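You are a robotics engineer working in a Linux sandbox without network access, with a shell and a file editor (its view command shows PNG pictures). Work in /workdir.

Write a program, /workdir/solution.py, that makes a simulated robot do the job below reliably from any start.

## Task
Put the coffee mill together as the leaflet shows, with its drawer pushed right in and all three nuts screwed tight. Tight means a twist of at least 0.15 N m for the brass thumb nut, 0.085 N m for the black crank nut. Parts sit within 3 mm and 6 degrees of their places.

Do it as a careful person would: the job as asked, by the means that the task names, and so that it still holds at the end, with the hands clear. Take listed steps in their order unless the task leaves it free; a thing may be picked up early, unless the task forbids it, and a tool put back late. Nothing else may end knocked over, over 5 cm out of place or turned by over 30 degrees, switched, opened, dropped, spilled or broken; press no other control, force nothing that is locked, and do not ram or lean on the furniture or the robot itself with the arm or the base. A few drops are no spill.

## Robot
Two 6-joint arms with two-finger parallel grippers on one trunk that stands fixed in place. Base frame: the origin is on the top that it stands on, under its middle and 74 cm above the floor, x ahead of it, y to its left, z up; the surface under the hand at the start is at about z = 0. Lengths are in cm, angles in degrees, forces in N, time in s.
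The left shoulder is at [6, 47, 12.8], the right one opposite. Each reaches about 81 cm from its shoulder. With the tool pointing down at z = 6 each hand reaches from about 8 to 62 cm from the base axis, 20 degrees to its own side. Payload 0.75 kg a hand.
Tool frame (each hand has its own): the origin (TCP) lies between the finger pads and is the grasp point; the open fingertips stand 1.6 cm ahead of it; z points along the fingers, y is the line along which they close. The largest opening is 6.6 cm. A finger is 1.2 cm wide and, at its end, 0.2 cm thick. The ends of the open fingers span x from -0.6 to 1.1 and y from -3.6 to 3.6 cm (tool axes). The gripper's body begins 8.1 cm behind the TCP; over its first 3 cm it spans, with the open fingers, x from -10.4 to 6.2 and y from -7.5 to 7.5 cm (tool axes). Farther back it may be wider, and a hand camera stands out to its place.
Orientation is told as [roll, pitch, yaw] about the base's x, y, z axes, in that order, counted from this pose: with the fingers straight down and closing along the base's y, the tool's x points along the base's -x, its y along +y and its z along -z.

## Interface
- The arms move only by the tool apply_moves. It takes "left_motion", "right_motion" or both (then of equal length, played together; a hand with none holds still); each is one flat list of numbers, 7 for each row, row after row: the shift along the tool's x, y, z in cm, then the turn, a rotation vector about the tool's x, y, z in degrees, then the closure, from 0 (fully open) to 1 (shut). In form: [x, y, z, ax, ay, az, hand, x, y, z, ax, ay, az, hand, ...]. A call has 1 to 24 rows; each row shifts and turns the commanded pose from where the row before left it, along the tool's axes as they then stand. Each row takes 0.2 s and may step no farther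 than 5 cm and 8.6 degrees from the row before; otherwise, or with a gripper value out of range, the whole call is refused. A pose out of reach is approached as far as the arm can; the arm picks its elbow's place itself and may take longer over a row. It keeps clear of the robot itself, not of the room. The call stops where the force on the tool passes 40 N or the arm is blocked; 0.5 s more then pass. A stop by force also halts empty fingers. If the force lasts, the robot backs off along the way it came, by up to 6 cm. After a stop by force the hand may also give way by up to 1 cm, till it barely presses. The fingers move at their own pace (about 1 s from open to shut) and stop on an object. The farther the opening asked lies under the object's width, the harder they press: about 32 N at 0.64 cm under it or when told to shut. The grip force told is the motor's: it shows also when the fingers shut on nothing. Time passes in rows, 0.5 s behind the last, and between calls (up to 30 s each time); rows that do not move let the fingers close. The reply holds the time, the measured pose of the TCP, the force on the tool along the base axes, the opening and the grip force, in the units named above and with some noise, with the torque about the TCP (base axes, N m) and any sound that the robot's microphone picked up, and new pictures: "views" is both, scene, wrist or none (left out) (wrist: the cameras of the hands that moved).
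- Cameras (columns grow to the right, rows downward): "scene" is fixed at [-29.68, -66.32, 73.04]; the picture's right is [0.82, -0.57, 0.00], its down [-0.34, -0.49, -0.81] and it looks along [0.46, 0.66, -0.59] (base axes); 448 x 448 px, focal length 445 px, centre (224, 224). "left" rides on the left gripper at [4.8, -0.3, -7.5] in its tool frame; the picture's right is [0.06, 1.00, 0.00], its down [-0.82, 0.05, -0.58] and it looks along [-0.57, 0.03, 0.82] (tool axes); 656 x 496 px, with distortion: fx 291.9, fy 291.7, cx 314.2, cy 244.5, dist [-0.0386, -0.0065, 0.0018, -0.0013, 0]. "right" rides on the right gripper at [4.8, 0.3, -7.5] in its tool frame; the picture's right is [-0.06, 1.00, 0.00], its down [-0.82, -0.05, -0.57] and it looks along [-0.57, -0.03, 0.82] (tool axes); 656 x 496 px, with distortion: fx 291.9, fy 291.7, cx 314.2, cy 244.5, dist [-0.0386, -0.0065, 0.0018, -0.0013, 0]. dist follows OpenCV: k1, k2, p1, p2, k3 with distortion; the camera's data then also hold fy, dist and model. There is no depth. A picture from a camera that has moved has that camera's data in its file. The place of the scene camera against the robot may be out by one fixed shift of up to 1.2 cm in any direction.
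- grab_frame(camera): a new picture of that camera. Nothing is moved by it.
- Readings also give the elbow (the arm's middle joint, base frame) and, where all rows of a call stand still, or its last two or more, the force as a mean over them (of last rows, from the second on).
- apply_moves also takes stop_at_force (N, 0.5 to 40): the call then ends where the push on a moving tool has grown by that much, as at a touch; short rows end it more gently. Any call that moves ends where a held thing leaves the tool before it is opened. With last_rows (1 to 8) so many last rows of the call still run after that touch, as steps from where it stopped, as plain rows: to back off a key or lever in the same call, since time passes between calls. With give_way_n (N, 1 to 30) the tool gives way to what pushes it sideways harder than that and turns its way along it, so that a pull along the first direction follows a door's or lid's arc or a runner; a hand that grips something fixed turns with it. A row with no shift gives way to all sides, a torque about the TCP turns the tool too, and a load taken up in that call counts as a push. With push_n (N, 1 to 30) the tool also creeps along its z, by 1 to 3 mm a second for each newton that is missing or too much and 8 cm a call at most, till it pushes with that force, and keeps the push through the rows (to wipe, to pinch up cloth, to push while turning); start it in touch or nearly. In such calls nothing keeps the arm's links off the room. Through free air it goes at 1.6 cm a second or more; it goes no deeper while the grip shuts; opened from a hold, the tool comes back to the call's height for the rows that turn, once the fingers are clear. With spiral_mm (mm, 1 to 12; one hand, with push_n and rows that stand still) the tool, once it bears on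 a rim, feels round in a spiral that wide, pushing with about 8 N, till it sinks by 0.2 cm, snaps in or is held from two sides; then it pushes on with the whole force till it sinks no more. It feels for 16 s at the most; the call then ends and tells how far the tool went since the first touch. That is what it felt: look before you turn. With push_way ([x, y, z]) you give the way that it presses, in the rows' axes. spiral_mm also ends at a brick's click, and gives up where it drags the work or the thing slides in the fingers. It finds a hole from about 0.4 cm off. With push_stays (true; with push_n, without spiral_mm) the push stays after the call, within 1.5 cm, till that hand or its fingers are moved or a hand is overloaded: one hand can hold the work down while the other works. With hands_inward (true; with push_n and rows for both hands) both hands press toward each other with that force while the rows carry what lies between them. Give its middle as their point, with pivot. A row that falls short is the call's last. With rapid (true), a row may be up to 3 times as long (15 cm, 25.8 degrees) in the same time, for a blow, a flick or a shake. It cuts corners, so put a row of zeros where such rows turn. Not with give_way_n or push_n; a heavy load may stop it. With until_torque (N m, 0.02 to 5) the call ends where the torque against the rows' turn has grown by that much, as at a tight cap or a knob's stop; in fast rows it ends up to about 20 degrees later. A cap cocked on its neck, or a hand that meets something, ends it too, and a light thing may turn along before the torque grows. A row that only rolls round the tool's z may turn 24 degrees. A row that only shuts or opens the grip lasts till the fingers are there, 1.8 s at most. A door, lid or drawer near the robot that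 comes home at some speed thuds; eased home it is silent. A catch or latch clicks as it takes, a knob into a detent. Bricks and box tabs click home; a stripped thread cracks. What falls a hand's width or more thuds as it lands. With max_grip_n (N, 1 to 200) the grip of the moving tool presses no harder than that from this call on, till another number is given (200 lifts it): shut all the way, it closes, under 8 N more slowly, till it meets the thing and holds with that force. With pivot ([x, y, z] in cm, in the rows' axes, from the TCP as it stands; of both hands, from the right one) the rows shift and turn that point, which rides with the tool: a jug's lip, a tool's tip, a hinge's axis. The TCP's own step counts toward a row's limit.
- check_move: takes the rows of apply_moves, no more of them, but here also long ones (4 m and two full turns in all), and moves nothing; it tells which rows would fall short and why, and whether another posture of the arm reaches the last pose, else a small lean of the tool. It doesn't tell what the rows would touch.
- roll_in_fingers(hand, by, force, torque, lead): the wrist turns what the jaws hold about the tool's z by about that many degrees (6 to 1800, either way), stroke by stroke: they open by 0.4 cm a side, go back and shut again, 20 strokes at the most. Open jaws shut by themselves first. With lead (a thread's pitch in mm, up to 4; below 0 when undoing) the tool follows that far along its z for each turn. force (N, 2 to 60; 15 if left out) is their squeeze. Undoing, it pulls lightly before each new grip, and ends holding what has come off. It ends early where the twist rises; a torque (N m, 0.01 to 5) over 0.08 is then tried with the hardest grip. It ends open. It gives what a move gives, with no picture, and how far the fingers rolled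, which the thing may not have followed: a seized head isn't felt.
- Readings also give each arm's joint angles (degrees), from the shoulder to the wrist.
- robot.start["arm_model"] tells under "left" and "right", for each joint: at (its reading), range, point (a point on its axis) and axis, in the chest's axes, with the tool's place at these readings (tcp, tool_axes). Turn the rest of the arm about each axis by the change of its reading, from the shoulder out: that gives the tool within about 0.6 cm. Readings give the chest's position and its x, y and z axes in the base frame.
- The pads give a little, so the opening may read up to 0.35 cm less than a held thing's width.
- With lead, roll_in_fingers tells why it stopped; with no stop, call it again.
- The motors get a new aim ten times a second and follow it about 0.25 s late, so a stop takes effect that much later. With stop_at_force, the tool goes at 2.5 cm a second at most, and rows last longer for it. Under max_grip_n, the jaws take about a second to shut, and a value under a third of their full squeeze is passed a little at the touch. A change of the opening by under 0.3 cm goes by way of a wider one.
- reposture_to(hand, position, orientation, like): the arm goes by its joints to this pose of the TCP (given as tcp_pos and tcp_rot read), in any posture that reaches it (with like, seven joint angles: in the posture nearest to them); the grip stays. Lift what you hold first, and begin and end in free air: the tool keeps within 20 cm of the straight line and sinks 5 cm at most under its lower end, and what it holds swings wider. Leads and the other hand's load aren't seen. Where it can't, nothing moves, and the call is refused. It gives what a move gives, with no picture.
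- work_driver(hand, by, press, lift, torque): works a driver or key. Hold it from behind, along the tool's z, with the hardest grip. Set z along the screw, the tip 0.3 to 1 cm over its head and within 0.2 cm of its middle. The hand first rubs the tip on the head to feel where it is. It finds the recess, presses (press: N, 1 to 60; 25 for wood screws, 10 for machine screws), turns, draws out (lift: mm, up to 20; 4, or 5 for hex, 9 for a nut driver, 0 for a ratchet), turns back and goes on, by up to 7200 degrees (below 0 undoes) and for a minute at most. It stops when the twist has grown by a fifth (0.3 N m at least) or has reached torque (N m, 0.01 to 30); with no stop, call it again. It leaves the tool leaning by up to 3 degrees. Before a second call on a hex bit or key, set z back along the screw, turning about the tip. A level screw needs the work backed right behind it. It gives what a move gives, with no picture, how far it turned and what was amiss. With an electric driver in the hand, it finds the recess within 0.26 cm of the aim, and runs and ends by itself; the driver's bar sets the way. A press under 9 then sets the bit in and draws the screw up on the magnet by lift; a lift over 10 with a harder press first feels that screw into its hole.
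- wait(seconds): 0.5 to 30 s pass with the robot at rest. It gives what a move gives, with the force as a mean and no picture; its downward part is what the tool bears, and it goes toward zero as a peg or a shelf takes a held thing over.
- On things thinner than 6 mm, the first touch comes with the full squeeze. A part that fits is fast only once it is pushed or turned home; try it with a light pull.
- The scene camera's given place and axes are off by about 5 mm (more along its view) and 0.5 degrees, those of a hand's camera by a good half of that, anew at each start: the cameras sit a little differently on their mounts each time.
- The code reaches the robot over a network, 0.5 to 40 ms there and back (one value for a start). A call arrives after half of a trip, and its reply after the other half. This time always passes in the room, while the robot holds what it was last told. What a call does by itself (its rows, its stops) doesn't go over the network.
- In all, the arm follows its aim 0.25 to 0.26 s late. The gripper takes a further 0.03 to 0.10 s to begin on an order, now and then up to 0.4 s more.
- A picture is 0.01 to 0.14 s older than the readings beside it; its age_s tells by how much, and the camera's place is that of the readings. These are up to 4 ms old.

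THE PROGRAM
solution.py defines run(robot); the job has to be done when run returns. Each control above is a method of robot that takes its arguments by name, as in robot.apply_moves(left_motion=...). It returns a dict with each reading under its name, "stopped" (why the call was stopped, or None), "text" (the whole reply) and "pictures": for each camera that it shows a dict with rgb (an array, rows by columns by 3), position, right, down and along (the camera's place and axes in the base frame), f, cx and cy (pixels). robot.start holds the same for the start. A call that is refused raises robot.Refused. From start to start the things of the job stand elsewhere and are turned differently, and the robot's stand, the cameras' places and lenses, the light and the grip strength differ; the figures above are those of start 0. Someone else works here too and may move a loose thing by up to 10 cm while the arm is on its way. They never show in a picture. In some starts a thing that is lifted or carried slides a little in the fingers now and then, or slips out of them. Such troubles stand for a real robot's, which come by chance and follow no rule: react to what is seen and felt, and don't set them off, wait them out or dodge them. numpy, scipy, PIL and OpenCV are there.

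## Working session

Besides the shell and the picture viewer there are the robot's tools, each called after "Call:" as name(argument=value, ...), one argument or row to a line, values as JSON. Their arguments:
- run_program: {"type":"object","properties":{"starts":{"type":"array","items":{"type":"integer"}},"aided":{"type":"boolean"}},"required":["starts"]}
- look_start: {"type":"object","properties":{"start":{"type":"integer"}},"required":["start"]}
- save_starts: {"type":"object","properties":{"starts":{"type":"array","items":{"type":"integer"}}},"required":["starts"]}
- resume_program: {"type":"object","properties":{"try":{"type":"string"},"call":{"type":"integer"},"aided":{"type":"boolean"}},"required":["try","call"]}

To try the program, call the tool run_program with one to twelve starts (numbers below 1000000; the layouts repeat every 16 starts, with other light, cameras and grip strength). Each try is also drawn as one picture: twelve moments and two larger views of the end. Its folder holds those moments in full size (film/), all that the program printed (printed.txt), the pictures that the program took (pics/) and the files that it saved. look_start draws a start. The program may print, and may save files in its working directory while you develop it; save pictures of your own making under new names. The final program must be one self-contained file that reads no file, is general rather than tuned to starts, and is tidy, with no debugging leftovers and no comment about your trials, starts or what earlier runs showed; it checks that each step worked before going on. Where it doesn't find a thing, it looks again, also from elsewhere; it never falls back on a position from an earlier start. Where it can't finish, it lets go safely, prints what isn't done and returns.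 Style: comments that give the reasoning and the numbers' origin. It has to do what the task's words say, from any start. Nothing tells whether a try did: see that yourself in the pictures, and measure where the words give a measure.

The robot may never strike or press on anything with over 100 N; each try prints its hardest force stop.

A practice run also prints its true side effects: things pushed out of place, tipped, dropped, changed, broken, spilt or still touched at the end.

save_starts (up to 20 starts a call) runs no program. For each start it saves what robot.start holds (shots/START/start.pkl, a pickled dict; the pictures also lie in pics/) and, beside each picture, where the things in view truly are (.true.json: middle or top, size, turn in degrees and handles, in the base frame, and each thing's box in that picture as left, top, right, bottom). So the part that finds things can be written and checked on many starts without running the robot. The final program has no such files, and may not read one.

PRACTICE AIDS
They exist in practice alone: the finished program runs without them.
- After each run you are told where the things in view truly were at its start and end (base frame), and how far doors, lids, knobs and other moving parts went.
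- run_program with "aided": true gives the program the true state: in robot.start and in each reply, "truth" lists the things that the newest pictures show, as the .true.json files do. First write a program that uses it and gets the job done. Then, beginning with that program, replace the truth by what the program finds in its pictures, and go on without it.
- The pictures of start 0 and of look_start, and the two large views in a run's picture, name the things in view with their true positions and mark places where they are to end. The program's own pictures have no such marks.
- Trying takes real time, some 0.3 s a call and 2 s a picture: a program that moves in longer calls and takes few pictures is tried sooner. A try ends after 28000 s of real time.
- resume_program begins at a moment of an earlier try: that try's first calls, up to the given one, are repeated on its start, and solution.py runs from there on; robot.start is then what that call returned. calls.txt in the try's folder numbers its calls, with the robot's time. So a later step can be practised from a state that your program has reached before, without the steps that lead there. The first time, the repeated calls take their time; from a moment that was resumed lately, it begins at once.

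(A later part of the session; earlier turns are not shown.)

```bash
cd /workdir && cat src/g_hand.py && cat dev/main.py dev/harness.py dev/mk.sh dev/tr.sh
```

```text
# ---------------------------------------------------------------------------------- taking and placing

LEANS = (0, -12, 12, -24, 24, -35, 35)  # of the hand, in the order in which they are tried


class Handling(Cell):
    """Picks parts off the table and brings them somewhere."""

    def ease(self, arm, pose, width, cloud):
        """How well a pose suits an arm: its room, less a little for a wound-up wrist.  None if it won't do."""
        joints = arm.joints_for(pose)
        if joints is None or arm.joints_for(raised(pose, 3.5)) is None:
            return None
        room = arm.clearance(pose, cloud, min(width, OPEN), enough=1.5)
        return room - abs(joints[5]) / 150 if room > 0.25 else None

    def best_goal(self, arm, thing, hold, goals, cloud):
        """(ease, goal) for the goal that is easiest to reach with the thing held so; None if none will do."""
        eases = [(self.ease(arm, raised(goal @ hold, 1.5), thing.grip.width + 1, cloud), goal) for goal in goals]
        return max((entry for entry in eases if entry[0] is not None), key=lambda entry: entry[0], default=None)

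    def grasps(self, thing, goals, leans):
        """Yields (arm, hold) that suit both the thing's place and a goal: upright first, the nearer arm first."""
        cloud = self.cloud(but=[thing])
        for arm in sorted(self.arms, key=lambda arm: norm(arm.hinges[0] - thing.pose[:3, 3])):
            for lean in leans:
                holds = [thing.hold(yaw, lean) for yaw in thing.grip.yaws]
                eases = [self.ease(arm, thing.pose @ hold, thing.grip.width + 1.6, cloud) for hold in holds]
                ranked = []
                for ease, k in sorted(((ease, k) for k, ease in enumerate(eases) if ease is not None), reverse=True)[:5]:
                    there = self.best_goal(arm, thing, holds[k], goals, cloud) if goals else (0,)
                    if there:
                        ranked.append((ease + there[0], k))
                yield from ((arm, holds[k]) for _, k in sorted(ranked, reverse=True))

    def spot(self, arm, thing):
        """Looks at a thing from where the hand is.  Returns how far it is from where it was thought to be."""
        view, before = arm.look(), thing.pose
        sought = self.block if thing is self.spindle else thing  # polished steel shows less well than its block
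        search = Search([view], self.known(but=[thing, sought]))
        fit = search.judge(sought, sought.pose)
        if not fit or fit.worth < 0.5:
            fit = max(filter(None, (fit, search.find(sought))), key=lambda fit: fit.worth, default=None)
        if not fit or fit.worth < 0.4:
            thing.pose = sought.pose = None
            thing.last_seen = before[:2, 3]
            return np.inf
        sought.pose = fit.pose
        if thing is self.spindle:
            thing.pose = locate(SPINDLE, raised(fit.pose, 0.7), [view], [(BLOCK, fit.pose)], (5, 3, 2, 1, 0.8)).pose
        if thing is self.collar:  # its notches repeat every 30 degrees, the hole in it every 60
            thing.pose = max((locate(COLLAR, fit.pose @ flat(0, 0, yaw), [view], [], (3, 2, 1, 0.8)) for yaw in (-10, 0, 10)),
                             key=lambda fit: fit.score).pose
        return norm((thing.pose - before)[:2, 3])

    def seek(self, thing):
        """Looks for a thing that is not where it was: round that place first, then all over the table."""
        sought = self.block if thing is self.spindle else thing
        near = sorted(self.arms, key=lambda arm: norm(arm.hinges[0, :2] - thing.last_seen))
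        target = (*thing.last_seen, 0)
        heading = bearing(near[0].hinges[0], thing.last_seen)
        self.rest(near[1])
        views = []
        for look in (lambda: [self.view_from(near[0], target, 29, heading + turn, above=16) for turn in (-45, 45)],
                     lambda: self.tour(near[0], self.SIDE_STOPS), lambda: self.tour(near[1], self.SIDE_STOPS),
                     lambda: self.tour(near[0], self.SIDE_STOPS, 40), lambda: self.tour(near[1], self.SIDE_STOPS, 40)):
            views = views[-8:] + [view for view in look() if view]
            self.identify(Search(views, self.known(but=[thing, sought])), [sought])
            if thing.pose is not None:
                return
        raise Trouble(f"the {thing.name} is nowhere to be seen")

    def reach_for(self, thing, goals, leans):
        """Brings an open hand over the thing.  Returns (arm, hold), or None if no grasp suits."""
        cloud = self.cloud()
        for arm, hold in self.grasps(thing, goals, leans):
            self.rest(self.other(arm))
            hover = raised(thing.pose @ hold, thing.shape.bounds[1, 2] - thing.grip.point[2] + 2)
            if thing is self.spindle:  # open fingers pass down along its shaft
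                hover = raised(thing.pose @ hold, 3.5)
            arm.closure = 0.0
            path = arm.route(hover, cloud)
            if path:
                arm.travel(hover, cloud, path)
                return arm, hold
        return None

    def take(self, thing, goals, leans=LEANS):
        """Picks a thing up so that it can be brought to one of the goals.  Returns the arm that holds it."""
        for _ in range(8):
            if thing.pose is None:
                self.seek(thing)
            reached = self.reach_for(thing, goals, leans)
            if not reached and goals:  # it lies awkwardly: take it anyhow and stand it somewhere handier
                self.put_down(self.take(thing, []))
                continue
            if not reached:
                break
            arm, hold = reached
            height, before = (arm.tool - thing.pose @ hold)[2, 3], thing.pose
            if self.spot(arm, thing) > 1:
                continue
            if thing.period in (30, 60):  # keep the hand's heading, to within the part's own pattern
                hold = flat(0, 0, 30 * np.round(yaw_of(inv(thing.pose) @ before) / 30)) @ hold
            arm.slide(raised(thing.pose @ hold, height))
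            arm.closure = max(0.0, 1 - (thing.grip.width + 1.8) / OPEN)
            if not arm.glide(thing.pose @ hold, 1.1, 1.5) or self.spot(arm, thing) > 0.6 or not arm.glide(thing.pose @ hold, 0):
                arm.slide(raised(arm.tool, height))
                continue
            arm.grip(0)
            arm.held, arm.grasp = thing, inv(arm.tool) @ thing.pose
            arm.grasp[1, 3] -= apply(arm.grasp, thing.grip.point)[1]  # the jaws draw it to their middle
            if abs(arm.width - thing.grip.width) > 0.5:
                self.let_go(arm, height)
                continue
            thing.pose = None
            arm.slide(raised(arm.tool, 2.5), pace=0.3)
            self.check_load(arm, arm.look())
            return arm
        raise Trouble(f"the {thing.name} could not be picked up")

    def put_down(self, arm):
        """Stands the held part on a free spot in the middle of the arm's side of the table."""
        thing, cloud = arm.held, self.cloud()
        size = norm(thing.shape.corners[:, :2], axis=1).max()
        spots = np.array([(x, y * arm.side, 2) for x in range(8, 34, 2) for y in range(12, 38, 2)])
        merit = np.minimum(cloud.query(spots)[0] - size, 4) - 0.1 * norm(spots - (19, 22 * arm.side, 2), axis=1)
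        places = [[flat(x, y, yaw) for yaw in range(0, 360, 30)] for x, y, _ in spots[np.argsort(-merit)[:12]]]
        if thing is self.spindle:  # it only stands in its block
            places = [thing.alike(raised(self.block.pose, 0.7))]
        for goals in places:
            best = self.best_goal(arm, thing, inv(arm.grasp), goals, cloud)
            path = best and arm.route(raised(best[1] @ inv(arm.grasp), 3), cloud)
            if path:
                arm.travel(None, cloud, path)
                self.check_load(arm, arm.look())
                arm.glide(best[1] @ inv(arm.grasp), 0.3, 0.6)
                arm.press(2, 0.3)
                thing.pose = best[1]
                self.let_go(arm, thing.shape.bounds[1, 2] - thing.grip.point[2] + 1.5)
                return
        raise Trouble(f"there is no room to put the {thing.name} down")

    def check_hold(self, arm):
        """Raises Trouble if the held part has slipped out: the fingers then shut farther than its width."""
        thing = arm.held
        if arm.width < thing.grip.width - 0.6:
            arm.held, thing.last_seen = None, arm.tool[:2, 3]
            raise Trouble(f"the {thing.name} has left the fingers")

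    def check_load(self, arm, view):
        """Finds how the held part lies in the fingers now."""
        self.check_hold(arm)
        thing = arm.held
        middle = frame((thing.grip.ahead, 0, FINGERTIP - 0.4))
        hiding = in_camera(view, [(CASE, self.case.pose)]) if thing is self.drawer else ()

        def grasp(x):
            return middle @ twist(x) @ inv(middle) @ arm.grasp

        def fitted(sigma, blurs, starts):
            return best_fit(lambda: [Outline(view, thing.shape, lambda x: inv(arm.mount) @ grasp(x), hiding)],
                            starts, sigma, blurs, 0.75)

        fit = fitted([0.1, 0.05, 0.05, 0.5, 1, 2], (3, 2, 1.5, 1, 0.8), [np.zeros(6)])
        if fit.score < 0.7:  # it can slide along the pads and turn about the line between them
            slips = [np.array([x, 0, z, 0, tip, 0]) for x, z, tip in
                     ((0, 0, 0), (0, 0.3, 0), (0.3, 0, 0), (-0.3, 0, 0), (0, 0, 10), (0, 0, -10))]
            wide = fitted([0.4, 0.05, 0.4, 1, 12, 6], (9, 6, 4, 2, 1, 0.8), slips)
            fit = wide if wide.score > fit.score + 0.08 else fit
        arm.grasp = grasp(fit.x)
        return fit

    def let_go(self, arm, rise, play=1.4):
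        """Opens the fingers by some play and lifts them off the part."""
        arm.grip(arm.width + play)
        arm.held = None
        arm.slide(raised(arm.tool, rise), pace=0.4)
def run(robot):
    cfg=_js.load(open('/workdir/tmp/dev.json')); c,label=begin(robot,Assembly); TAP.fits=[]; TAP.cell=c; t0=_tm.process_time()
    steps=c.steps(); names=[n for n,_ in steps]
    try:
        for name,f in steps[names.index(label)+1 if label else 0:]:
            if name in cfg.get('skip',()): continue
            TAP.tag=name
            for attempt in range(cfg.get('tries',4)):
                try:
                    if attempt: c.recover()
                    r=f(); break
                except (Trouble,robot.Refused) as e:
                    say('TROUBLE',repr(e),_tb.format_exc().splitlines()[-4:-1:2]); print('TROUBLE',name,str(e)[:80],end='; ')
            else: print('GAVE UP',name); break
            say('DONE',name,_show(r),'cpu %.0f'%(_tm.process_time()-t0)); print(name,'%.0f'%TAP.t,end='; '); checkpoint(c,name)
            if name==cfg.get('until'): break
    except Exception as e:
        say(_tb.format_exc()); print('FAILED',TAP.tag,repr(e)[:150])
    finally: finish()


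# ---- development harness (never part of the final program)
import pickle as _pk, json as _js, os as _os, time as _tm, builtins as _bi, traceback as _tb
np.set_printoptions(precision=2,suppress=True,linewidth=220)
class Tap:
    def __init__(s,robot,start,n=0):
        s.robot,s.start,s.n,s.Refused=robot,start,n,robot.Refused; s.calls=[]; s.views=[]; s.tag=''; s.truth={}; s.t=0; s.note(robot.start)
    def note(s,o):
        s.last=o; s.t=o.get('t',s.t)
        for t in o.get('truth') or []: s.truth[t['name']]=t
    def __getattr__(s,name):
        f=getattr(s.robot,name)
        def call(**k):
            o=f(**k); s.n+=1; s.note(o); s.calls.append((s.n,name,s.tag,k,{a:b for a,b in o.items() if a not in('pictures',)}))
            if o.get('stopped'): say('STOP',o['stopped'][:150])
            return o
        return call
TAP=None
def say(*a):
    with open('trace.txt','a') as f: _bi.print('[%d %.0f]'%(TAP.n,TAP.t),*[('%.3f'%x if isinstance(x,float) else x) for x in a],file=f)
_look=Arm.look
def _rec(a):
    v=_look(a); p=dict(TAP.last['pictures'][a.name]); p['rgb']=cv2.imencode('.png',p['rgb'])[1]; v.n=TAP.n
    TAP.views.append(dict(n=TAP.n,name=a.name,pic=p,tag=TAP.tag,joints=v.joints,width=a.width,truth=TAP.last.get('truth'),errors=a.errors,mount=a.mount,pose=v.pose,held=a.held and a.held.name,grasp=a.grasp)); return v
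Arm.look=_rec
def _plain(v,things):
    if isinstance(v,Thing): return ('@thing',things.index(v))
    if isinstance(v,dict): return ('@dict',[(_plain(k,things),_plain(x,things)) for k,x in v.items()])
    if isinstance(v,list): return ('@list',[_plain(x,things) for x in v])
    if v is None or isinstance(v,(int,float,str,np.ndarray,np.generic,tuple)): return v
    raise TypeError
def _unplain(v,things):
    if isinstance(v,tuple) and v and isinstance(v[0],str):
        if v[0]=='@thing': return things[v[1]]
        if v[0]=='@dict': return {_unplain(k,things):_unplain(x,things) for k,x in v[1]}
        if v[0]=='@list': return [_unplain(x,things) for x in v[1]]
    return v
def _objects(c): things=[c.case,c.leaflet,*c.loose]; return things,[c,*c.arms,*things]
def checkpoint(c,label):
    things,objs=_objects(c); state=[]
    for o in objs:
        d={}
        for k,v in vars(o).items():
            if k in('reply','level','period','colour','robot','arms') or (o in things and k not in('pose','home')): continue
            try: d[k]=_plain(v,things)
            except (TypeError,ValueError): pass
        state.append(d)
    _pk.dump(dict(start=TAP.start,state=state,n=TAP.n,label=label),open('ck_%d.pkl'%TAP.n,'wb')); say('CHECKPOINT',label)
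def begin(robot,Class):
    """returns the cell, and the checkpoint's label if this is a resumed try"""
    global TAP
    ck=None
    if robot.start.get('t',0)>0 or 'arm_model' not in robot.start: ck=_pk.load(open(open('/workdir/tmp/resume.txt').read().strip(),'rb'))
    TAP=Tap(robot,ck['start'] if ck else robot.start,ck['n'] if ck else 0); c=Class(TAP)
    if ck:
        things,objs=_objects(c)
        for o,d in zip(objs,ck['state']): vars(o).update({k:_unplain(v,things) for k,v in d.items()})
        if 'left_tcp_pos' in robot.start:
            for a in c.arms: a.read(robot.start)
    return c,ck and ck['label']
def finish(): _pk.dump(dict(log=TAP.views,calls=TAP.calls,start=TAP.start,fits=getattr(TAP,'fits',[])),open('log.pkl','wb'))
_fit=Fit.__init__
def _fit2(s,outlines,x,sigma,blurs):
    _fit(s,outlines,x,sigma,blurs)
    if TAP and getattr(outlines[0].view,'n',0) and TAP.tag!='survey':
        TAP.fits.append([(o.view.n,NAMES.get(id(o.shape),'?'),s.score,(o.at+o.across*o.shift(s.x)[:,None]).astype(np.float16),o.hits(s.x),s.x) for o in outlines])
Fit.__init__=_fit2
NAMES={id(v):k for k,v in list(globals().items()) if isinstance(v,Shape)}
def _show(r):
    if isinstance(r,Fit): return 'fit %.2f/%d%s %s'%(r.score,r.count,' w%.2f'%r.worth if hasattr(r,'worth') else '',r.x[:6])
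    if isinstance(r,np.ndarray) and r.shape==(4,4): return '(%.2f %.2f %.2f y%.1f t%.1f)'%(*r[:3,3],yaw_of(r if r[2,2]>0 else r@frame(turn=FINGERS_DOWN)),min(tilt_of(r),180-tilt_of(r)))
    if isinstance(r,(Arm,Thing)): return r.name
    if isinstance(r,(tuple,list)): return ' '.join(_show(x) for x in r[:6])
    if isinstance(r,float): return '%.2f'%r
    return '' if isinstance(r,(View,cKDTree)) else str(r)[:60]
def watch(C,name,extra=None,args=True):
    if not hasattr(C,name): return
    f=getattr(C,name)
    def g(s,*a,**k):
        r=f(s,*a,**k); say(name,_show(a) if args else '','->',_show(r),*(extra(s,r,*a,**k) if extra else ())); return r
    setattr(C,name,g)
def _true(name):
    t=[t for t in TAP.last.get('truth') or TAP.truth.values() if name.split()[-1] in t['name'] and name.split()[0] in t['name'] and (name!='hopper' or 'iron' in t['name']) and (name!='crank' or 'steel' in t['name']) and (name!='spindle' or 'steel' in t['name'])]
    if name=='thumb nut': t=sorted(t,key=lambda x:min(norm(np.array(x['centre'])-a.tool[:3,3]) for a in TAP.cell.arms))[:1]
    return ['TRUE %s y%d t%d z%s'%(x['centre'][:2],x['yaw'],x['tilt'],x['foot_top_z'][0]) for x in t]
watch(Search,'judge',lambda s,r,t,g:() if TAP.tag=='survey' else ()) if 0 else None
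watch(Handling,'spot',lambda s,r,a,t:(_show(t.pose),'%.2f'%TAP.fits[-1][0][2] if TAP.fits else '',*_true(t.name)))
watch(Handling,'reach_for',args=False)
watch(Handling,'seek',lambda s,r,t:(_show(t.pose),*_true(t.name)))
watch(Handling,'check_load',lambda s,r,a,v:('w%.2f'%a.width,'grasp',a.grasp[:3,3],*_true(a.held.name)),args=False)
def _txt(r): return [l.replace('the commanded pose is now the measured one','') for l in r['text'].splitlines() if not l.startswith(('left','right','chest','t:'))]
watch(Arm,'glide',lambda a,r,g,*x,**k:(x[:2],gap(a.tool,g),'F',a.force.round(),*(_true(a.held.name) if a.held else ())),args=False)
watch(Arm,'press',lambda a,r,*x,**k:(k,_show(a.tool),'F',a.force.round(),*(_true(a.held.name) if a.held else ()),_txt(a.reply)),args=False)
watch(Assembly,'sight',lambda s,r,a,**k:('%.2f'%TAP.fits[-1][0][2],*_true('case')),args=False)
watch(Assembly,'line_up',args=False)
watch(Assembly,'inspect',lambda s,r,v,c,p,*x:(p.name,_show(r.pose),*_true(p.name)),args=False)
watch(Assembly,'room_for_drawer',lambda s,r:(_show(s.case.pose),))
watch(Assembly,'move_case',lambda s,r,g:(_show(s.case.pose),*_true('case')))
watch(Assembly,'drawer_gap',lambda s,r,a:(*_true('drawer'),*_true('case')))
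watch(Assembly,'put_down')
#!/bin/sh
# usage: mk.sh 'json config' [checkpoint] [experiment file]
cd /workdir; cat src/[a-z]_*.py dev/harness.py dev/main.py $3 > solution.py; echo "$1" > tmp/dev.json; [ -n "$2" ] && echo /workdir/runs/$2 > tmp/resume.txt; python -c "import runpy; runpy.run_path(\"solution.py\")" && echo built
#!/bin/sh
# tr.sh run from to [pattern]
r=$(echo $1 | sed 's/s/_start/'); awk -v a=$2 -v b=$3 '/^\[[0-9]+ /{n=substr($1,2)+0} n>=a&&n<=b' /workdir/runs/$r/trace.txt | grep -v '^  \|Traceback\|CHECKP' | grep -E "${4:-.}" | sed 's/  */ /g; s/\[ /[/g; s/the left tool went since the first touch/went/; s/the right tool went since the first touch/went/; s/stopped in row [0-9]* (.* hand): //; s/it sank and bears again, or is held from two sides/SANK/' | cut -c1-${W:-190}
```

```bash
cd /workdir && cat src/c_arm.py
```

```text
# ------------------------------------------------------------------------------------------ the arms

OPEN = 6.6  # the largest opening
FINGERTIP = 1.58  # ahead of the TCP


class FingerEdges:
    """The edges of the open fingers that the hand's own camera sees, as measured in its pictures."""

    def __init__(self, width):
        lines = np.array([[(0.8, 0, 1.576), (-0.02, 0, 1.576), (0, -1, 0)],  # from, to, outward
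                          [(0.882, 0.21, 1.5), (1.767, 2.224, -3), (1, 0, 0)],
                          [(-0.196, 0.018, 1.394), (-2.341, 0.618, -4.5), (-1, -1, 0)],
                          [(0.93, 0.76, -4.31), (0.779, 0.637, -3.416), (-1, 0, 0)]])
        lines[:, :2, 1] += width / 2
        start, end, self.outward = np.repeat(np.concatenate([lines, lines * [1, -1, 1]]), 24, axis=0).swapaxes(0, 1)
        self.points = start + (end - start) * np.tile((np.arange(24) + 0.5) / 24, 8)[:, None]
        self.tangents = unit(end - start)

    def outline(self, pose, others=()):
        return np.arange(len(self.points)), np.ones(len(self.points), bool)


def finger_solids(width):
    """Both fingers, slightly too thick, for what they hide from the camera."""
    blade = capped(rect(-3.16, 2.46, 0.74, 3.36, -6.5), rect(-0.19, 0.96, -0.06, 0.24, 1.64))
    bulge = np.array([(1.85, -3.7), (2.3, -4), (2.75, -4.6), (2.85, -5.3), (2.6, -6), (3.2, -7.2), (0, -7.2), (0, -3.7)])
    root = capped(*(np.insert(bulge, 1, y, axis=1) for y in (0.55, 2.6)))
    one = [loft + [0, width / 2, 0] for loft in (blade, root)]
    return Shape(*one, *((loft * [1, -1, 1])[:, ::-1] for loft in one), pitch=9)


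def hand_boxes(width):
    """Boxes (low corner, high corner) round the hand in tool axes, measured in the other hand's pictures."""
    y = width / 2
    finger = np.array([[(-0.45, y, 0.8), (1.05, y + 0.55, 1.6)], [(-0.75, y, 0), (1.2, y + 0.9, 0.8)],
                       [(-1.6, y + 0.15, -2.3), (1.65, y + 1.8, 0)], [(-2.9, y + 0.4, -8.1), (2.9, y + 2.7, -2.3)]])
    body = np.array([[(-2.4, -7.5, -10.5), (2.4, 7.5, -8.1)],  # the rail
                     [(-3.5, -3, -11), (6.2, 3, -8.1)],  # the links that drive the fingers
                     [(-10.6, -2.4, -14.5), (-3, 2.4, -9.6)],  # the housing that stands out
                     [(-3.3, -3.3, -23.5), (3.3, 3.3, -10.5)]])  # the wrist
    return np.concatenate([finger, np.sort(finger * [1, -1, 1], axis=1), body])


def box_distance(boxes, points):
    """The least distance from the boxes to the points; below 0 where a point is inside."""
    if not len(points):
        return 99.0
    beyond = np.abs(points[:, None] - boxes.mean(1)) - (boxes[:, 1] - boxes[:, 0]) / 2
    return float((norm(np.maximum(beyond, 0), axis=-1) + np.minimum(beyond.max(-1), 0)).min())


def lowest(boxes, pose):
    """The height of the boxes' lowest corner."""
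    return (boxes * pose[2, :3]).min(1).sum(1).min() + pose[2, 3]


def distance_to(cloud, boxes, pose, enough):
    """The least distance from boxes to a cloud (a k-d tree), but no more than enough."""
    middles, radii = apply(pose, boxes.mean(1)), norm(boxes[:, 1] - boxes[:, 0], axis=1) / 2
    back = inv(pose)
    for k in np.flatnonzero(cloud.query(middles, distance_upper_bound=radii.max() + enough)[0] < radii + enough):
        near = cloud.data[cloud.query_ball_point(middles[k], radii[k] + max(enough, 0))]
        enough = min(enough, box_distance(boxes[k:k + 1], apply(back, near)))
    return enough


class Trouble(Exception):
    """A step did not work; it may be worth another try."""


class Arm:
    """One arm.  Its methods take and give true poses: its readings, corrected by `errors`."""

    JOINTS = [0, 1, 3, 4, 5, 6]  # of the seven readings, the third is no joint

    def __init__(self, robot, name):
        self.robot, self.name, start = robot, name, robot.start
        model, chest = start["arm_model"][name], np.array(start["chest position"])
        self.zero, self.limits, self.hinges, axes = (np.array(model[key], float)[self.JOINTS]
                                                     for key in ("at", "range", "point", "axis"))
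        self.hinges, self.axes = self.hinges + chest, unit(axes)
        self.spins = np.zeros((6, 4, 4))  # each joint's turn is the exponential of this matrix times its angle
        self.spins[:, :3, :3] = np.cross(np.eye(3), self.axes[:, None])
        self.spins[:, :3, 3] = np.cross(self.hinges, self.axes)
        left, _, right = np.linalg.svd(np.transpose(model["tool_axes"]))
        self.zero_tool = frame(model["tcp"] + chest, left @ right)
        self.side = np.sign(self.hinges[0, 1])
        self.errors = np.zeros(9)  # what to add to the six joint readings, and a shift of the whole arm
        self.lead = np.zeros(6)  # how far each joint's aim lies ahead of the joint
        self.closure = 0.0
        self.held = self.grasp = None  # the part in the hand, and its pose in tool axes
        self.read(start)

        # The camera sits some millimetres off its told place.  The open fingers show by how much.
        view = View(start["pictures"][name])
        self.told_mount = inv(self.reading) @ view.told

        def mount(x):
            return frame(x[:3]) @ self.told_mount @ frame(turn=x[3:])

        edges = FingerEdges(self.width)
        fit = best_fit(lambda: [Outline(view, edges, lambda x: inv(mount(x)), step=dark_inside)],
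                       0.4 * np.vstack([np.zeros(6), np.eye(6)[:2], -np.eye(6)[:2]]), [0.3] * 3 + [0.2] * 3,
                       (14, 8, 5, 3, 2, 1, 0.7), enough=0.85)
        self.mount, self.mount_score = mount(fit.x), fit.score

    # Kinematics

    def chain(self, joints):
        """The tool's pose as it would be read at these joint angles, its Jacobian, and the joints' places."""
        angles = np.radians(joints - self.zero)[:, None, None]
        turns = np.eye(4) + np.sin(angles) * self.spins + (1 - np.cos(angles)) * self.spins @ self.spins
        links = np.array(list(itertools.accumulate(turns, np.matmul)))
        places = (links[:, :3, :3] @ self.hinges[..., None])[..., 0] + links[:, :3, 3]
        axes = (links[:, :3, :3] @ self.axes[..., None])[..., 0]
        pose = links[-1] @ self.zero_tool
        return pose, np.vstack([np.radians(np.cross(axes, pose[:3, 3] - places)).T, axes.T]), places

    def unchain(self, pose, joints):
        """Joint angles for a pose as it would be read, by Newton's method; None if it is out of reach."""
        joints = np.array(joints, float)
        for _ in range(14):
            here, slopes, _ = self.chain(joints)
            left = gap(pose, here)
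            if np.abs(left).max() < 2e-3:
                return joints
            step = np.linalg.solve(slopes.T @ slopes + 1e-6 * np.eye(6), slopes.T @ left)
            joints += step * min(1, 45 / np.abs(step).max())
        return None

    def tool_at(self, joints, errors=None):
        errors = self.errors if errors is None else errors
        return frame(errors[6:]) @ self.chain(joints + errors[:6])[0]

    def joints_for(self, pose, near=None):
        """Joint readings for a true pose; None where the arm can't or shouldn't go.

        A new plan (near: None) leaves 3 degrees more to spare, for the corrections that will follow.
        """
        spare = 3 if near is None else 0
        if near is None:  # elbow up, facing the pose, and rolled about right
            near = np.array([bearing(self.hinges[0], pose[:2, 3]) * self.axes[0, 2], 10, 80, 0, 90, 0])
            here, slopes, _ = self.chain(near)
            near[5] = np.clip(gap(pose, here)[3:] @ slopes[3:, 5], -145, 145)
        joints = self.unchain(frame(-self.errors[6:]) @ pose, near + self.errors[:6])
        if joints is None:
            return None
        joints -= self.errors[:6]
        joints[5] = near[5] + wrap(joints[5] - near[5]) if abs(near[5]) < 150 else wrap(joints[5])
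        # Furniture stands close behind the shoulders: leaning back by over 32 degrees meets it.
        # An elbow or a wrist within 10 degrees of straight is near a singularity.
        low = np.maximum(self.limits[:, 0] + 2, [-180, -30, 10, -100, 10 if near[4] > 0 else -180, -180])
        high = np.minimum(self.limits[:, 1] - 2, [180, 180, 180, 100, 180 if near[4] > 0 else -10, 180])
        fits = (joints > np.minimum(low + spare, near - 0.3)) & (joints < np.maximum(high - spare, near + 0.3))
        return joints if fits.all() else None

    @property
    def tool(self):
        return self.tool_at(self.joints)

    @property
    def wound(self):
        """The last joint's angle, counted about the tool's z: the way that tightens a nut."""
        return self.joints[5] * np.sign(self.axes[5] @ self.zero_tool[:3, 2])

    def read(self, reply):
        roll, pitch, yaw = map(rot, np.diag(reply[self.name + "_tcp_rot"]))
        self.reading = frame(reply[self.name + "_tcp_pos"], yaw @ pitch @ roll @ FINGERS_DOWN)
        # The tool's pose is read more finely than the joints are.
        self.joints = self.unchain(self.reading, np.array(reply[self.name + "_joint angles"])[self.JOINTS])
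        self.width, self.squeeze = reply[self.name + "_width"], reply[self.name + "_finger_force"]
        self.force = np.array(reply[self.name + "_wrist_force"])
        self.torque = np.array(reply[self.name + "_ft_torque"])

    def look(self):
        view = View(self.robot.grab_frame(camera=self.name)["pictures"][self.name])
        view.arm, view.joints = self, self.unchain(view.told @ inv(self.told_mount), self.joints)
        view.pose = self.tool_at(view.joints) @ self.mount
        view.fingers = [(finger_solids(self.width), inv(self.mount))]
        return view

    # Motion

    def slack(self):
        """How far a joint's aim must lead before friction lets it move; the shoulder's grows with reach."""
        reach = norm(self.reading[:2, 3] - self.hinges[0, :2])
        return np.array([0.12, 0.2 + 0.012 * reach, 0.45, 0.12, 0.27, 0.13])

    def rows(self, path):
        """The steps (shift and turn) from each of a list of joint angles to the next."""
        poses = [self.chain(joints)[0] for joints in path]
        return [gap(inv(a) @ b, np.eye(4)) for a, b in zip(poses, poses[1:])]

    def motion(self, rows):
        return {self.name + "_motion": [float(value) for row in rows for value in (*row, self.closure)]}

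    def allows(self, path):
        """Asks the robot whether it would follow a path; near its own body it would swerve."""
        path = np.array([self.joints, *path])
        along = np.r_[0, np.cumsum(np.abs(np.diff(path, axis=0)).max(1) + 1e-6)]
        even = np.column_stack([np.interp(np.linspace(0, along[-1], 25), along, joint) for joint in path.T])
        return "short" not in self.robot.check_move(**self.motion(self.rows(even)))["text"]

    def play(self, rows, **options):
        """Plays rows with the present closure.  Returns why they stopped, or None."""
        for first in range(0, len(rows), 24):
            self.reply = self.robot.apply_moves(**self.motion(rows[first:first + 24]), **options)
            self.read(self.reply)
            if self.reply["stopped"]:
                self.lead = np.zeros(6)  # a stop sets the aim to where the arm is
                return self.reply["stopped"]
        return None

    def follow(self, path, pace=1.0, touching=False, **options):
        """Goes through a list of joint angles, with each joint's aim leading by what friction takes."""
        before, slack = self.joints, self.slack()
        aims, last = [before + self.lead], before
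        for joints in path:
            # Rows of 3 cm and 7 degrees at a pace of 1.  Joints that are there already get no lead.
            sizes = np.abs(self.rows(np.linspace(last, joints, 5))).reshape(4, 2, 3)
            count = int(np.ceil(4 * (norm(sizes, axis=2) / [3, 7]).max() / pace))
            way = np.clip((joints - last) / 0.06, -1, 1)
            aims += list(np.linspace(last, joints, max(count, 1) + 1)[1:] + slack * way)
            last = joints
        stopped = self.play(self.rows(aims + aims[-1:]), **options)  # the last row lets the arm come to rest
        if not stopped:
            self.lead, moved = aims[-1] - self.joints, self.joints - before
            if not touching:
                # A joint that has moved trails by just the slack, one that hasn't by no more than that.
                # Each call's aim scatters by some 0.1 degrees, so a short move is not believed in full.
                slack, sure = self.slack(), np.clip(np.abs(moved) / 0.1 - 0.5, 0, 1)
                trail = sure * slack * np.where(way == 0, np.sign(moved), np.sign(way))
                trail += (1 - sure) * np.clip(self.lead, -slack, slack)
                self.lead += (trail - self.lead) * min(1, 0.6 + np.abs(moved).max() / 10)
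        return stopped

    def line(self, start, end, joints):
        """Joint angles along a straight line, from joints (at start) on; None if it leaves the reach."""
        size, path = gap(end, start), [joints]
        for share in np.linspace(0, 1, 2 + int(max(norm(size[:3]) / 2.9, norm(size[3:]) / 6.9)))[1:]:
            path.append(self.joints_for(between(start, end, share), path[-1]))
            if path[-1] is None:
                return None
        return path[1:]

    def slide(self, goal, **options):
        """Goes straight to a pose.  Returns why it stopped, or None."""
        path = self.line(self.tool, goal, self.joints)
        if path is None:
            raise Trouble(f"the {self.name} arm can't go straight to {goal[:3, 3].round(1)}")
        return self.follow(path, **options)

    def glide(self, goal, until, step=0.3, back=UP):
        """Nears goal along a line, till a distance is left, in steps that each correct the last.

        Joints that keep moving one way trail steadily, so this ends within about 0.5 mm of the line;
        correcting on the spot makes them reverse, and is out by up to 3 mm.  False if it is held up.
        """
        stalls, left = 0, (self.tool - goal)[:3, 3] @ back
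        while left > until + 0.1 and stalls < 2:
            before, stride = left, (left - until) / np.ceil((left - until) / step)
            if self.slide(frame(back * (left - stride)) @ goal, pace=0.5):
                return False
            left = (self.tool - goal)[:3, 3] @ back
            stalls = stalls + 1 if before - left < 0.4 * stride else 0
        return stalls < 2

    def press(self, force, distance=0.0, turn=0.0, **options):
        """Creeps down, for about a distance at most, till it pushes with a force; it may turn its load meanwhile."""
        tool, joints = self.tool, self.joints
        down = inv(self.reading)[:3, :3] @ -UP
        rows = [np.zeros(6)] * int(np.clip(4 + distance / 0.2, 4, 24))  # it creeps about 0.2 cm in a row
        if turn:
            axis, path = frame((tool @ self.grasp)[:3, 3]), [joints]
            for angle in np.linspace(0, turn, 23)[1:]:
                step = self.joints_for(axis @ flat(0, 0, angle) @ inv(axis) @ tool, path[-1])
                path.append(path[-1] if step is None else step)
            rows = self.rows(path) + rows[:2]
        self.play(rows, push_n=force, push_way=down.tolist(), **options)
        self.lead = np.zeros(6) if self.reply["stopped"] else self.slack() * np.clip((self.joints - joints) / 0.3, -1, 1)

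    def roll(self, angle, advance=0.0, **options):
        """Turns the last joint alone, after a small advance along the fingers.  Returns why it stopped, or None."""
        count = max(1, int(np.ceil(abs(angle) / 22)))
        rows = [np.array([0, 0, advance, 0, 0, 0])] * bool(advance) + [np.array([0, 0, 0, 0, 0, angle / count])] * count
        return self.play(rows + [np.zeros(6)], **options)

    def grip(self, width, force=200):
        """Opens or shuts the fingers toward a width.  A force of 200 sets no limit."""
        self.closure = float(np.clip(1 - width / OPEN, 0, 1))
        return self.play([np.zeros(6)], max_grip_n=force)

    # Keeping clear

    def clearance(self, pose, cloud, width=None, enough=3.0):
        """The hand's least distance to a cloud and, but for the fingertips, to the table."""
        boxes = hand_boxes(self.width if width is None else width)
        return distance_to(cloud, boxes, pose, min(enough, lowest(boxes[[2, 3, 6, 7, 8, 9, 10, 11]], pose)))

    def room(self, path, cloud):
        """The least distance that hand, load and forearm keep along a path, up to 2 cm."""
        least = 2.0
        for start, end in zip(path, path[1:]):
            for joints in np.linspace(start, end, 1 + int(np.ceil(np.abs(end - start).max() / 3))):
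                pose, _, places = self.chain(joints + self.errors[:6])
                pose = frame(self.errors[6:]) @ pose
                forearm = cloud.query(np.linspace(places[2], places[4], 6), distance_upper_bound=6)[0].min()
                least = self.clearance(pose, cloud, enough=min(least, pose[2, 3] - 1.6, forearm - 4))  # 8 cm wide
                if self.held:
                    load, where = self.held.shape.bounds[None], pose @ self.grasp
                    least = distance_to(cloud, load, where, min(least, lowest(load, where)))
                if least < 0.4:
                    return least
        return least

    def rest_pose(self):
        """Well to the arm's own side, clear of the other arm's work."""
        return hand_pose((30, 41 * self.side, 21), -14 * self.side)

    def rise(self, pose, joints):
        """Joint angles straight above a pose, every 3 cm, as far as the arm reaches."""
        steps = [joints]
        while len(steps) < 8 and steps[-1] is not None:
            steps.append(self.joints_for(raised(pose, 3 * len(steps)), steps[-1]))
        return [step for step in steps if step is not None]

    def route(self, goal, cloud, near=None):
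        """A clear path to goal: straight up, across in the joints' own arcs, straight down; or None."""
        joints = self.joints_for(goal, near)
        if joints is None:
            return None
        ups, downs = self.rise(self.tool, self.joints), self.rise(goal, joints)
        rooms = [[self.room([step, step], cloud) for step in steps] for steps in (ups, downs)]
        vias = [[]] + [[self.joints_for(hand_pose((23, 27 * self.side, z), -50 * self.side))] for z in (18, 27)]
        best, most = None, 0.4
        for up, down, via in sorted(itertools.product(range(len(ups)), range(len(downs)), range(3)),
                                    key=lambda choice: max(choice[:2]) + sum(choice[:2]) / 2 + 7 * choice[2]):
            if min(rooms[0][up], rooms[1][down]) > most:
                room = self.room([ups[up], *vias[via], downs[down]], cloud)
                path = ups[1:up + 1] + vias[via] + downs[down::-1]
                if room > most and self.allows(path):
                    best, most = path, room + 0.3
        return best

    def travel(self, goal, cloud, path=None, near=None):
        path = path or self.route(goal, cloud, near)
        if path is None:
            raise Trouble(f"the {self.name} arm has no clear way to {goal[:3, 3].round(1)}")
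        stopped = self.follow(path)
        if stopped:
            raise Trouble(stopped)

    def viewpoint(self, target, distance, yaw, lean=0.0, above=22):
        """The tool pose that shows a target at a distance, so many degrees above the picture's middle."""
        pose = hand_pose((0, 0, 0), yaw, lean)
        spot = distance * np.array([0, -np.sin(np.radians(above)), np.cos(np.radians(above))])
        return frame(np.asarray(target) - apply(pose @ self.mount, spot)) @ pose
```

```bash
cd /workdir && cat src/a_geo.py src/b_vis.py
```

```text
"""Put the coffee mill together with two soft arms and their hand cameras.

The arms' readings are some degrees and millimetres off, and the parts fit to within a millimetre.
So every part is placed by sight: the outlines of the mill and of the held part are fitted in one and
the same picture, which gives the one's place against the other whatever the arm's errors are.

Units are cm, degrees and N.  A pose is a 4 x 4 matrix.
"""
import itertools
from collections import namedtuple

import cv2
import numpy as np
from scipy.spatial import cKDTree


# ------------------------------------------------------------------------------------------ geometry

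inv = np.linalg.inv
norm = np.linalg.norm


def unit(v):
    v = np.asarray(v, float)
    return v / (norm(v, axis=-1, keepdims=True) + 1e-12)


def rot(vector):
    return cv2.Rodrigues(np.radians(np.asarray(vector, float)))[0]


def rotvec(pose):
    sine = (pose[[2, 0, 1], [1, 2, 0]] - pose[[1, 2, 0], [2, 0, 1]]) / 2
    if norm(sine) < 1e-3 and pose[0, 0] + pose[1, 1] + pose[2, 2] > 2:  # OpenCV rounds tiny turns to none
        return np.degrees(sine)
    return np.degrees(cv2.Rodrigues(pose[:3, :3])[0].ravel())


def frame(point=(0, 0, 0), turn=(0, 0, 0)):
    """A pose from a point and a rotation matrix or rotation vector."""
    pose = np.eye(4)
    pose[:3, 3] = point
    pose[:3, :3] = turn if np.ndim(turn) == 2 else rot(turn)
    return pose


def twist(six):
    return frame(six[:3], six[3:6])


def flat(x, y, yaw=0.0, z=0.0):
    return frame((x, y, z), (0, 0, yaw))


def raised(pose, height):
    return frame((0, 0, height)) @ pose


def apply(pose, points):
    return np.asarray(points) @ pose[:3, :3].T + pose[:3, 3]


def gap(goal, pose):
    """Shift and turn that lead from pose to goal, along the axes that both are given in."""
    return np.concatenate([goal[:3, 3] - pose[:3, 3], rotvec(goal[:3, :3] @ pose[:3, :3].T)])


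def between(start, end, share):
    step = gap(end, start) * share
    return frame(start[:3, 3] + step[:3], rot(step[3:]) @ start[:3, :3])


def bearing(start, end):
    return np.degrees(np.arctan2(end[1] - start[1], end[0] - start[0]))


def yaw_of(pose):
    return np.degrees(np.arctan2(pose[1, 0] - pose[0, 1], pose[0, 0] + pose[1, 1]))


def tilt_of(pose):
    return np.degrees(np.arccos(np.clip(pose[2, 2], -1, 1)))


def wrap(angle, period=360):
    return (angle + period / 2) % period - period / 2


UP = np.array([0.0, 0, 1])
FINGERS_DOWN = np.diag([-1.0, 1, -1])


def hand_pose(point, yaw, lean=0.0):
    """The tool at a point, fingers down.  A lean below 0 points them away from the camera's side."""
    return frame(point, rot((0, 0, yaw)) @ rot((0, lean, 0)) @ FINGERS_DOWN)


# -------------------------------------------------------------------------------------------- shapes
# A solid is a loft: a stack of loops with equally many points, running up its outside.

def loop(radius, z, centre=(0, 0), n=36):
    angle = np.arange(n) * 2 * np.pi / n
    return np.column_stack([centre[0] + radius * np.cos(angle), centre[1] + radius * np.sin(angle),
                            np.full(n, float(z))])


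def hexagon(across, z, n=36):
    """With a flat facing the x axis."""
    return loop(across / 2 / np.cos(np.radians(wrap(np.arange(n) * 360 / n, 60))), z, n=n)


def notched(radius, depth, z):
    """With twelve notches, one of them on the x axis."""
    return loop(radius - depth * (np.arange(36) % 3 == 0), z)


def square(half, corner, z, n=36):
    angle = np.radians(np.arange(4)[:, None] * 90 + np.linspace(0, 90, n // 4)).ravel()
    signs = np.repeat([[1, 1], [-1, 1], [-1, -1], [1, -1]], n // 4, axis=0)
    rim = signs * (half - corner) + corner * np.column_stack([np.cos(angle), np.sin(angle)])
    return np.column_stack([rim, np.full(n, float(z))])


def rect(x0, x1, y0, y1, z):
    return np.array([[x1, y1, z], [x0, y1, z], [x0, y0, z], [x1, y0, z]], float)


def capped(*loops):
    return np.array([loops[0] * 0 + loops[0].mean(0), *loops, loops[-1] * 0 + loops[-1].mean(0)])


def ring(*loops):
    return np.array([*loops, loops[0]])


def turned(profile, centre=(0, 0), n=36):
    return [loop(radius, z, centre, n) for radius, z in profile]


def box(x0, x1, y0, y1, z0, z1):
    return capped(rect(x0, x1, y0, y1, z0), rect(x0, x1, y0, y1, z1))


def along_x(loft):
    """Lays a loft's z along -x, so that its x points up."""
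    return loft @ rot((0, -90, 0)).T


class Shape:
    """Solids as triangles, as samples along their edges (for outlines) and as a cloud (for clearance)."""

    def __init__(self, *lofts, pitch=0.1):
        self.lofts = lofts
        self.corners = corners = np.concatenate([loft.reshape(-1, 3) for loft in lofts])
        triangles, edges, first = [], [], 0
        for loft in lofts:
            rows, n = loft.shape[:2]
            here = first + np.arange(rows * n).reshape(rows, n)
            first += rows * n
            beside = np.roll(here, -1, 1)
            a, b, c, d = here[:-1], beside[:-1], beside[1:], here[1:]
            faces = unit(np.cross(corners[c] - corners[a], corners[d] - corners[b]))
            triangles += [np.stack(t, -1).reshape(-1, 3) for t in ((a, b, c), (a, c, d))]
            for ends, other in ((b, np.roll(faces, 1, 0)), (d, np.roll(faces, 1, 1))):
                edges.append((a.ravel(), ends.ravel(), other.reshape(-1, 3), faces.reshape(-1, 3)))
        triangles = np.concatenate(triangles)
        a, b, c = np.moveaxis(corners[triangles], 1, 0)
        area = norm(np.cross(b - a, c - a), axis=1) / 2
        self.triangles = triangles[area > 1e-7]

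        # A Kronecker sequence spreads the cloud evenly over the surface: about one point per 0.3 cm^2.
        k = np.arange(np.clip(int(area.sum() / 0.3), 200, 3500)) + 0.5
        face = np.searchsorted(np.cumsum(area), k / len(k) * area.sum())
        u, v = np.sqrt(k * 0.7549 % 1)[:, None], (k * 0.5698 % 1)[:, None]
        self.cloud = a[face] * (1 - u) + b[face] * u * (1 - v) + c[face] * u * v
        self.bounds = np.array([corners.min(0), corners.max(0)])

        start, end, side1, side2 = (np.concatenate(column) for column in zip(*edges))
        length, bend = norm(corners[start] - corners[end], axis=1), (side1 * side2).sum(1)
        count = np.where((length > 1e-5) & (bend < 0.9999), np.maximum(1, np.round(length / pitch)), 0).astype(int)
        edge = np.repeat(np.arange(len(count)), count)
        share = (np.arange(len(edge)) - np.repeat(np.cumsum(count) - count, count) + 0.5) / count[edge]
        self.ends, self.share = (start[edge], end[edge]), share[:, None]
        self.points = corners[start[edge]] * (1 - self.share) + corners[end[edge]] * self.share
        self.tangents = unit(corners[end[edge]] - corners[start[edge]])
        self.sides = side1[edge], side2[edge]
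        self.outward = unit(side1[edge] + side2[edge])
        self.sharp = bend[edge] < np.cos(np.radians(28))  # gentler bends are the facets of a round

    def outline(self, pose, others=()):
        """The edge samples that a camera sees (pose: in its axes), and which of them end a face's view."""
        to_eye = inv(pose)[:3, 3] - self.points
        faces1, faces2 = ((side * to_eye).sum(1) > 0 for side in self.sides)
        index = np.flatnonzero((faces1 != faces2) | (self.sharp & faces1 & faces2))
        lifted = apply(pose, self.points[index] + 0.015 * self.outward[index])
        seen = lifted[:, 2] > 1
        for shape, where in (*others, (self, pose)):
            seen[seen] = ~shape.hides(where, lifted[seen])
        return index[seen], (faces1 != faces2)[index[seen]]

    def hides(self, pose, points):
        """Which of these points lie behind the shape; both are given in a camera's axes."""
        corners, hidden = apply(pose, self.corners), np.zeros(len(points), bool)
        # Only points within the shape's bounds in the picture need the test against each triangle.
        rays, span = (p[:, :2] / np.maximum(p[:, 2:], 1e-3) for p in (points, corners))
        near = np.flatnonzero(((rays > span.min(0)) & (rays < span.max(0))).all(1) & (points[:, 2] > corners[:, 2].min()))
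        if len(near):
            a, b, c = np.moveaxis(corners[self.triangles], 1, 0)
            normal = np.cross(b - a, c - a)
            depth = (normal * a).sum(1)
            front = depth < 0
            points = points[near].astype(np.float32)
            covered = points @ normal[front].T.astype(np.float32) < depth[front].astype(np.float32)
            for p, q in ((a, b), (b, c), (c, a)):
                covered &= points @ np.cross(p[front], q[front]).T.astype(np.float32) <= 0
            hidden[near] = covered.any(1)
        return hidden


# ------------------------------------------------------------------------------------------ pictures

class View:
    """A hand camera's picture.  pose is the camera's best known place; fingers is what they hide."""

    def __init__(self, picture):
        self.rgb = picture["rgb"]
        self.height, self.width = self.rgb.shape[:2]
        self.focal = float(picture["f"]), float(picture["fy"])
        self.centre = float(picture["cx"]), float(picture["cy"])
        self.lens = [float(k) for k in picture["dist"]]
        left, _, right = np.linalg.svd(np.column_stack([picture[axis] for axis in ("right", "down", "along")]))
        self.told = self.pose = frame(picture["position"], left @ right)
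        self.smooth = cv2.GaussianBlur(self.rgb.astype(np.float32), (0, 0), 0.7)
        self.fingers = ()

    def pixels(self, points):
        """Where points, given in the camera's axes, show."""
        depth = np.maximum(points[..., 2], 0.3)
        x, y = points[..., 0] / depth, points[..., 1] / depth
        r2 = np.minimum(x * x + y * y, 2.6)  # past the picture's corner the lens formula folds back
        k1, k2, p1, p2 = self.lens[:4]
        gain = 1 + k1 * r2 + k2 * r2 * r2
        bent = [x * gain + 2 * p1 * x * y + p2 * (r2 + 2 * x * x), y * gain + 2 * p2 * x * y + p1 * (r2 + 2 * y * y)]
        return np.stack([bent[k] * self.focal[k] + self.centre[k] for k in (0, 1)], -1)

    def within(self, pixels, margin=3):
        u, v = pixels[..., 0], pixels[..., 1]
        return (u > margin) & (u < self.width - 1 - margin) & (v > margin) & (v < self.height - 1 - margin)

    def sample(self, pixels, image=None):
        pixels = pixels.astype(np.float32)
        return cv2.remap(self.smooth if image is None else image, pixels[..., 0], pixels[..., 1], cv2.INTER_LINEAR,
                         borderMode=cv2.BORDER_REPLICATE)

    def cover(self, shape, pose):
        """The pixels that a shape covers (pose: in the camera's axes)."""
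        mask = np.zeros((self.height, self.width), np.uint8)
        points = apply(pose, shape.corners)
        ahead = (points[shape.triangles, 2] > 0.3).all(1)
        for triangle in np.round(self.pixels(points)[shape.triangles[ahead]]).astype(np.int32):
            cv2.fillConvexPoly(mask, triangle, 1)
        return mask


# How well a step from one colour (inside) to another (outside) suits an edge.  Logarithms make that
# independent of the light; the 12 keeps the grain of dark pixels from counting.

def any_step(inside, outside):
    return norm(np.log((inside + 12) / (outside + 12)), axis=-1)


def dark_inside(inside, outside):
    return np.log((outside + 12) / (inside + 12)).mean(-1)


def wood_inside(inside, outside):
    step = np.log((inside + 12) / (outside + 12))
    return 2 * np.maximum(step[..., 0] - step[..., 1], 0) + 0.3 * norm(step, axis=-1)


class Outline:
    """A shape's edges against those of a picture.  pose(x) is its place in the camera's axes."""

    def __init__(self, view, shape, pose, others=(), step=any_step, keep=None):
        self.view, self.shape, self.pose, self.step, self.keep = view, shape, pose, step, keep
        self.others, self.drawn = (*view.fingers, *others), None

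    def search(self, x, reach):
        """Notes the four strongest edges of the picture within reach pixels across each sample."""
        shape, view, pose = self.shape, self.view, self.pose(x)
        if self.drawn is None or norm(gap(pose, self.drawn) / [1, 1, 1, 10, 10, 10]) > 0.1:
            self.drawn, self.visible = pose, shape.outline(pose, self.others)
        index, rim = self.visible
        at, ahead, out = (view.pixels(apply(pose, shape.points[index] + 0.01 * way))
                          for way in (0, shape.tangents[index], shape.outward[index]))
        along = unit(ahead - at)
        across = along[:, ::-1] * [1, -1]
        across *= np.where(((out - at) * across).sum(1) < 0, -1, 1)[:, None]
        wanted = np.flatnonzero(view.within(at) & (self.keep(shape.points[index]) if self.keep else True))
        cells = np.round(at[wanted] / 2.5) @ [1, 4096]  # closer samples would only repeat the same pixels
        wanted = wanted[np.unique(cells, return_index=True)[1]]
        self.index, self.at, self.across, along, rim = (a[wanted] for a in (index, at, across, along, rim))
        self.offsets = self.strengths = np.zeros((0, 4))
        if not len(wanted):
            return
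        steps = np.arange(-reach - 3, reach + 3.1)
        lines = self.at[:, None] + steps[:, None] * self.across[:, None]
        colour = sum(view.sample(lines + side * along[:, None]) for side in (-1.5, 0, 1.5)) / 3
        slope = norm(colour[:, 2:] - colour[:, :-2], axis=-1)
        before, peak, after = slope[:, :-2], slope[:, 1:-1], slope[:, 2:]
        inside, outside = colour[:, :-4], colour[:, 4:]
        strength = np.where(rim[:, None], self.step(inside, outside), any_step(inside, outside))
        is_edge = (peak > before) & (peak >= after) & (peak > 4) & view.within(lines[:, 2:-2], 2)
        strength = np.maximum(strength - 0.06, 0) * is_edge  # wood grain and noise stay under 6 %
        offset = steps[2:-2] + is_edge * 0.5 * (before - after) / np.minimum(before - 2 * peak + after, -1e-6)
        best = np.argsort(-strength, axis=1)[:, :4]
        self.offsets = np.take_along_axis(offset, best, 1)
        self.strengths = np.take_along_axis(strength / (strength + 0.25), best, 1)

    def shift(self, x):
        """How far, in pixels across the edge, each sample has gone since the search."""
        return ((self.view.pixels(apply(self.pose(x), self.shape.points[self.index])) - self.at) * self.across).sum(1)

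    def hits(self, x, within=1.2):
        return ((np.abs(self.offsets - self.shift(x)[:, None]) < within) & (self.strengths > 0.1)).any(1)

    def match(self, x):
        """How much edge lies right on the outline, per sample; finer than a count of hits."""
        self.search(x, 3)
        return (self.strengths * np.exp(-2 * self.offsets ** 2)).max(1).sum() / (len(self.index) + 5)


class Fit:
    """Lays outlines on their pictures' edges, starting from x, with a prior of 0 and spread sigma.

    Each round pulls the samples toward the edges within its blur (pixels).  score is the share of
    the samples that end on an edge, count their number, and cov the covariance of x.
    """

    def __init__(self, outlines, x, sigma, blurs):
        x, prior = np.array(x, float), 1 / np.square(np.array(sigma, float))
        for blur in blurs:
            for outline in outlines:
                outline.search(x, int(2.5 * blur + 2))
            slopes = np.column_stack([np.concatenate([o.shift(x + nudge) for o in outlines]) / 1e-3
                                      for nudge in 1e-3 * np.eye(len(x))])
            offsets = np.concatenate([o.offsets for o in outlines])
            strengths = np.concatenate([o.strengths for o in outlines])
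            step = np.zeros(len(x))
            for width in blur * np.linspace(1, 0.65, 8):
                pull = strengths * np.exp(-0.5 * ((offsets - (slopes @ step)[:, None]) / width) ** 2)
                total = pull.sum(1)
                aim = (pull * offsets).sum(1) / (total + 1e-9)
                weight = total / (total + 0.25) / (4 * width ** 2)  # neighbours err alike: four count as one
                normal = (slopes * weight[:, None]).T @ slopes + np.diag(prior)
                step = np.linalg.solve(normal, slopes.T @ (weight * aim) - prior * x)
            x += step
        hits = np.concatenate([o.hits(x) for o in outlines])
        self.outlines, self.x, self.cov = outlines, x, inv(normal)
        self.count, self.score = len(hits), hits.sum() / (len(hits) + 5)


def best_fit(make_outlines, starts, sigma, blurs, enough=1.0):
    """The best of the fits from several starting points."""
    best = None
    for start in starts:
        fit = Fit(make_outlines(), start, sigma, blurs)
        if best is None or fit.score > best.score:
            best = fit
        if best.score >= enough:
            break
    return best
```

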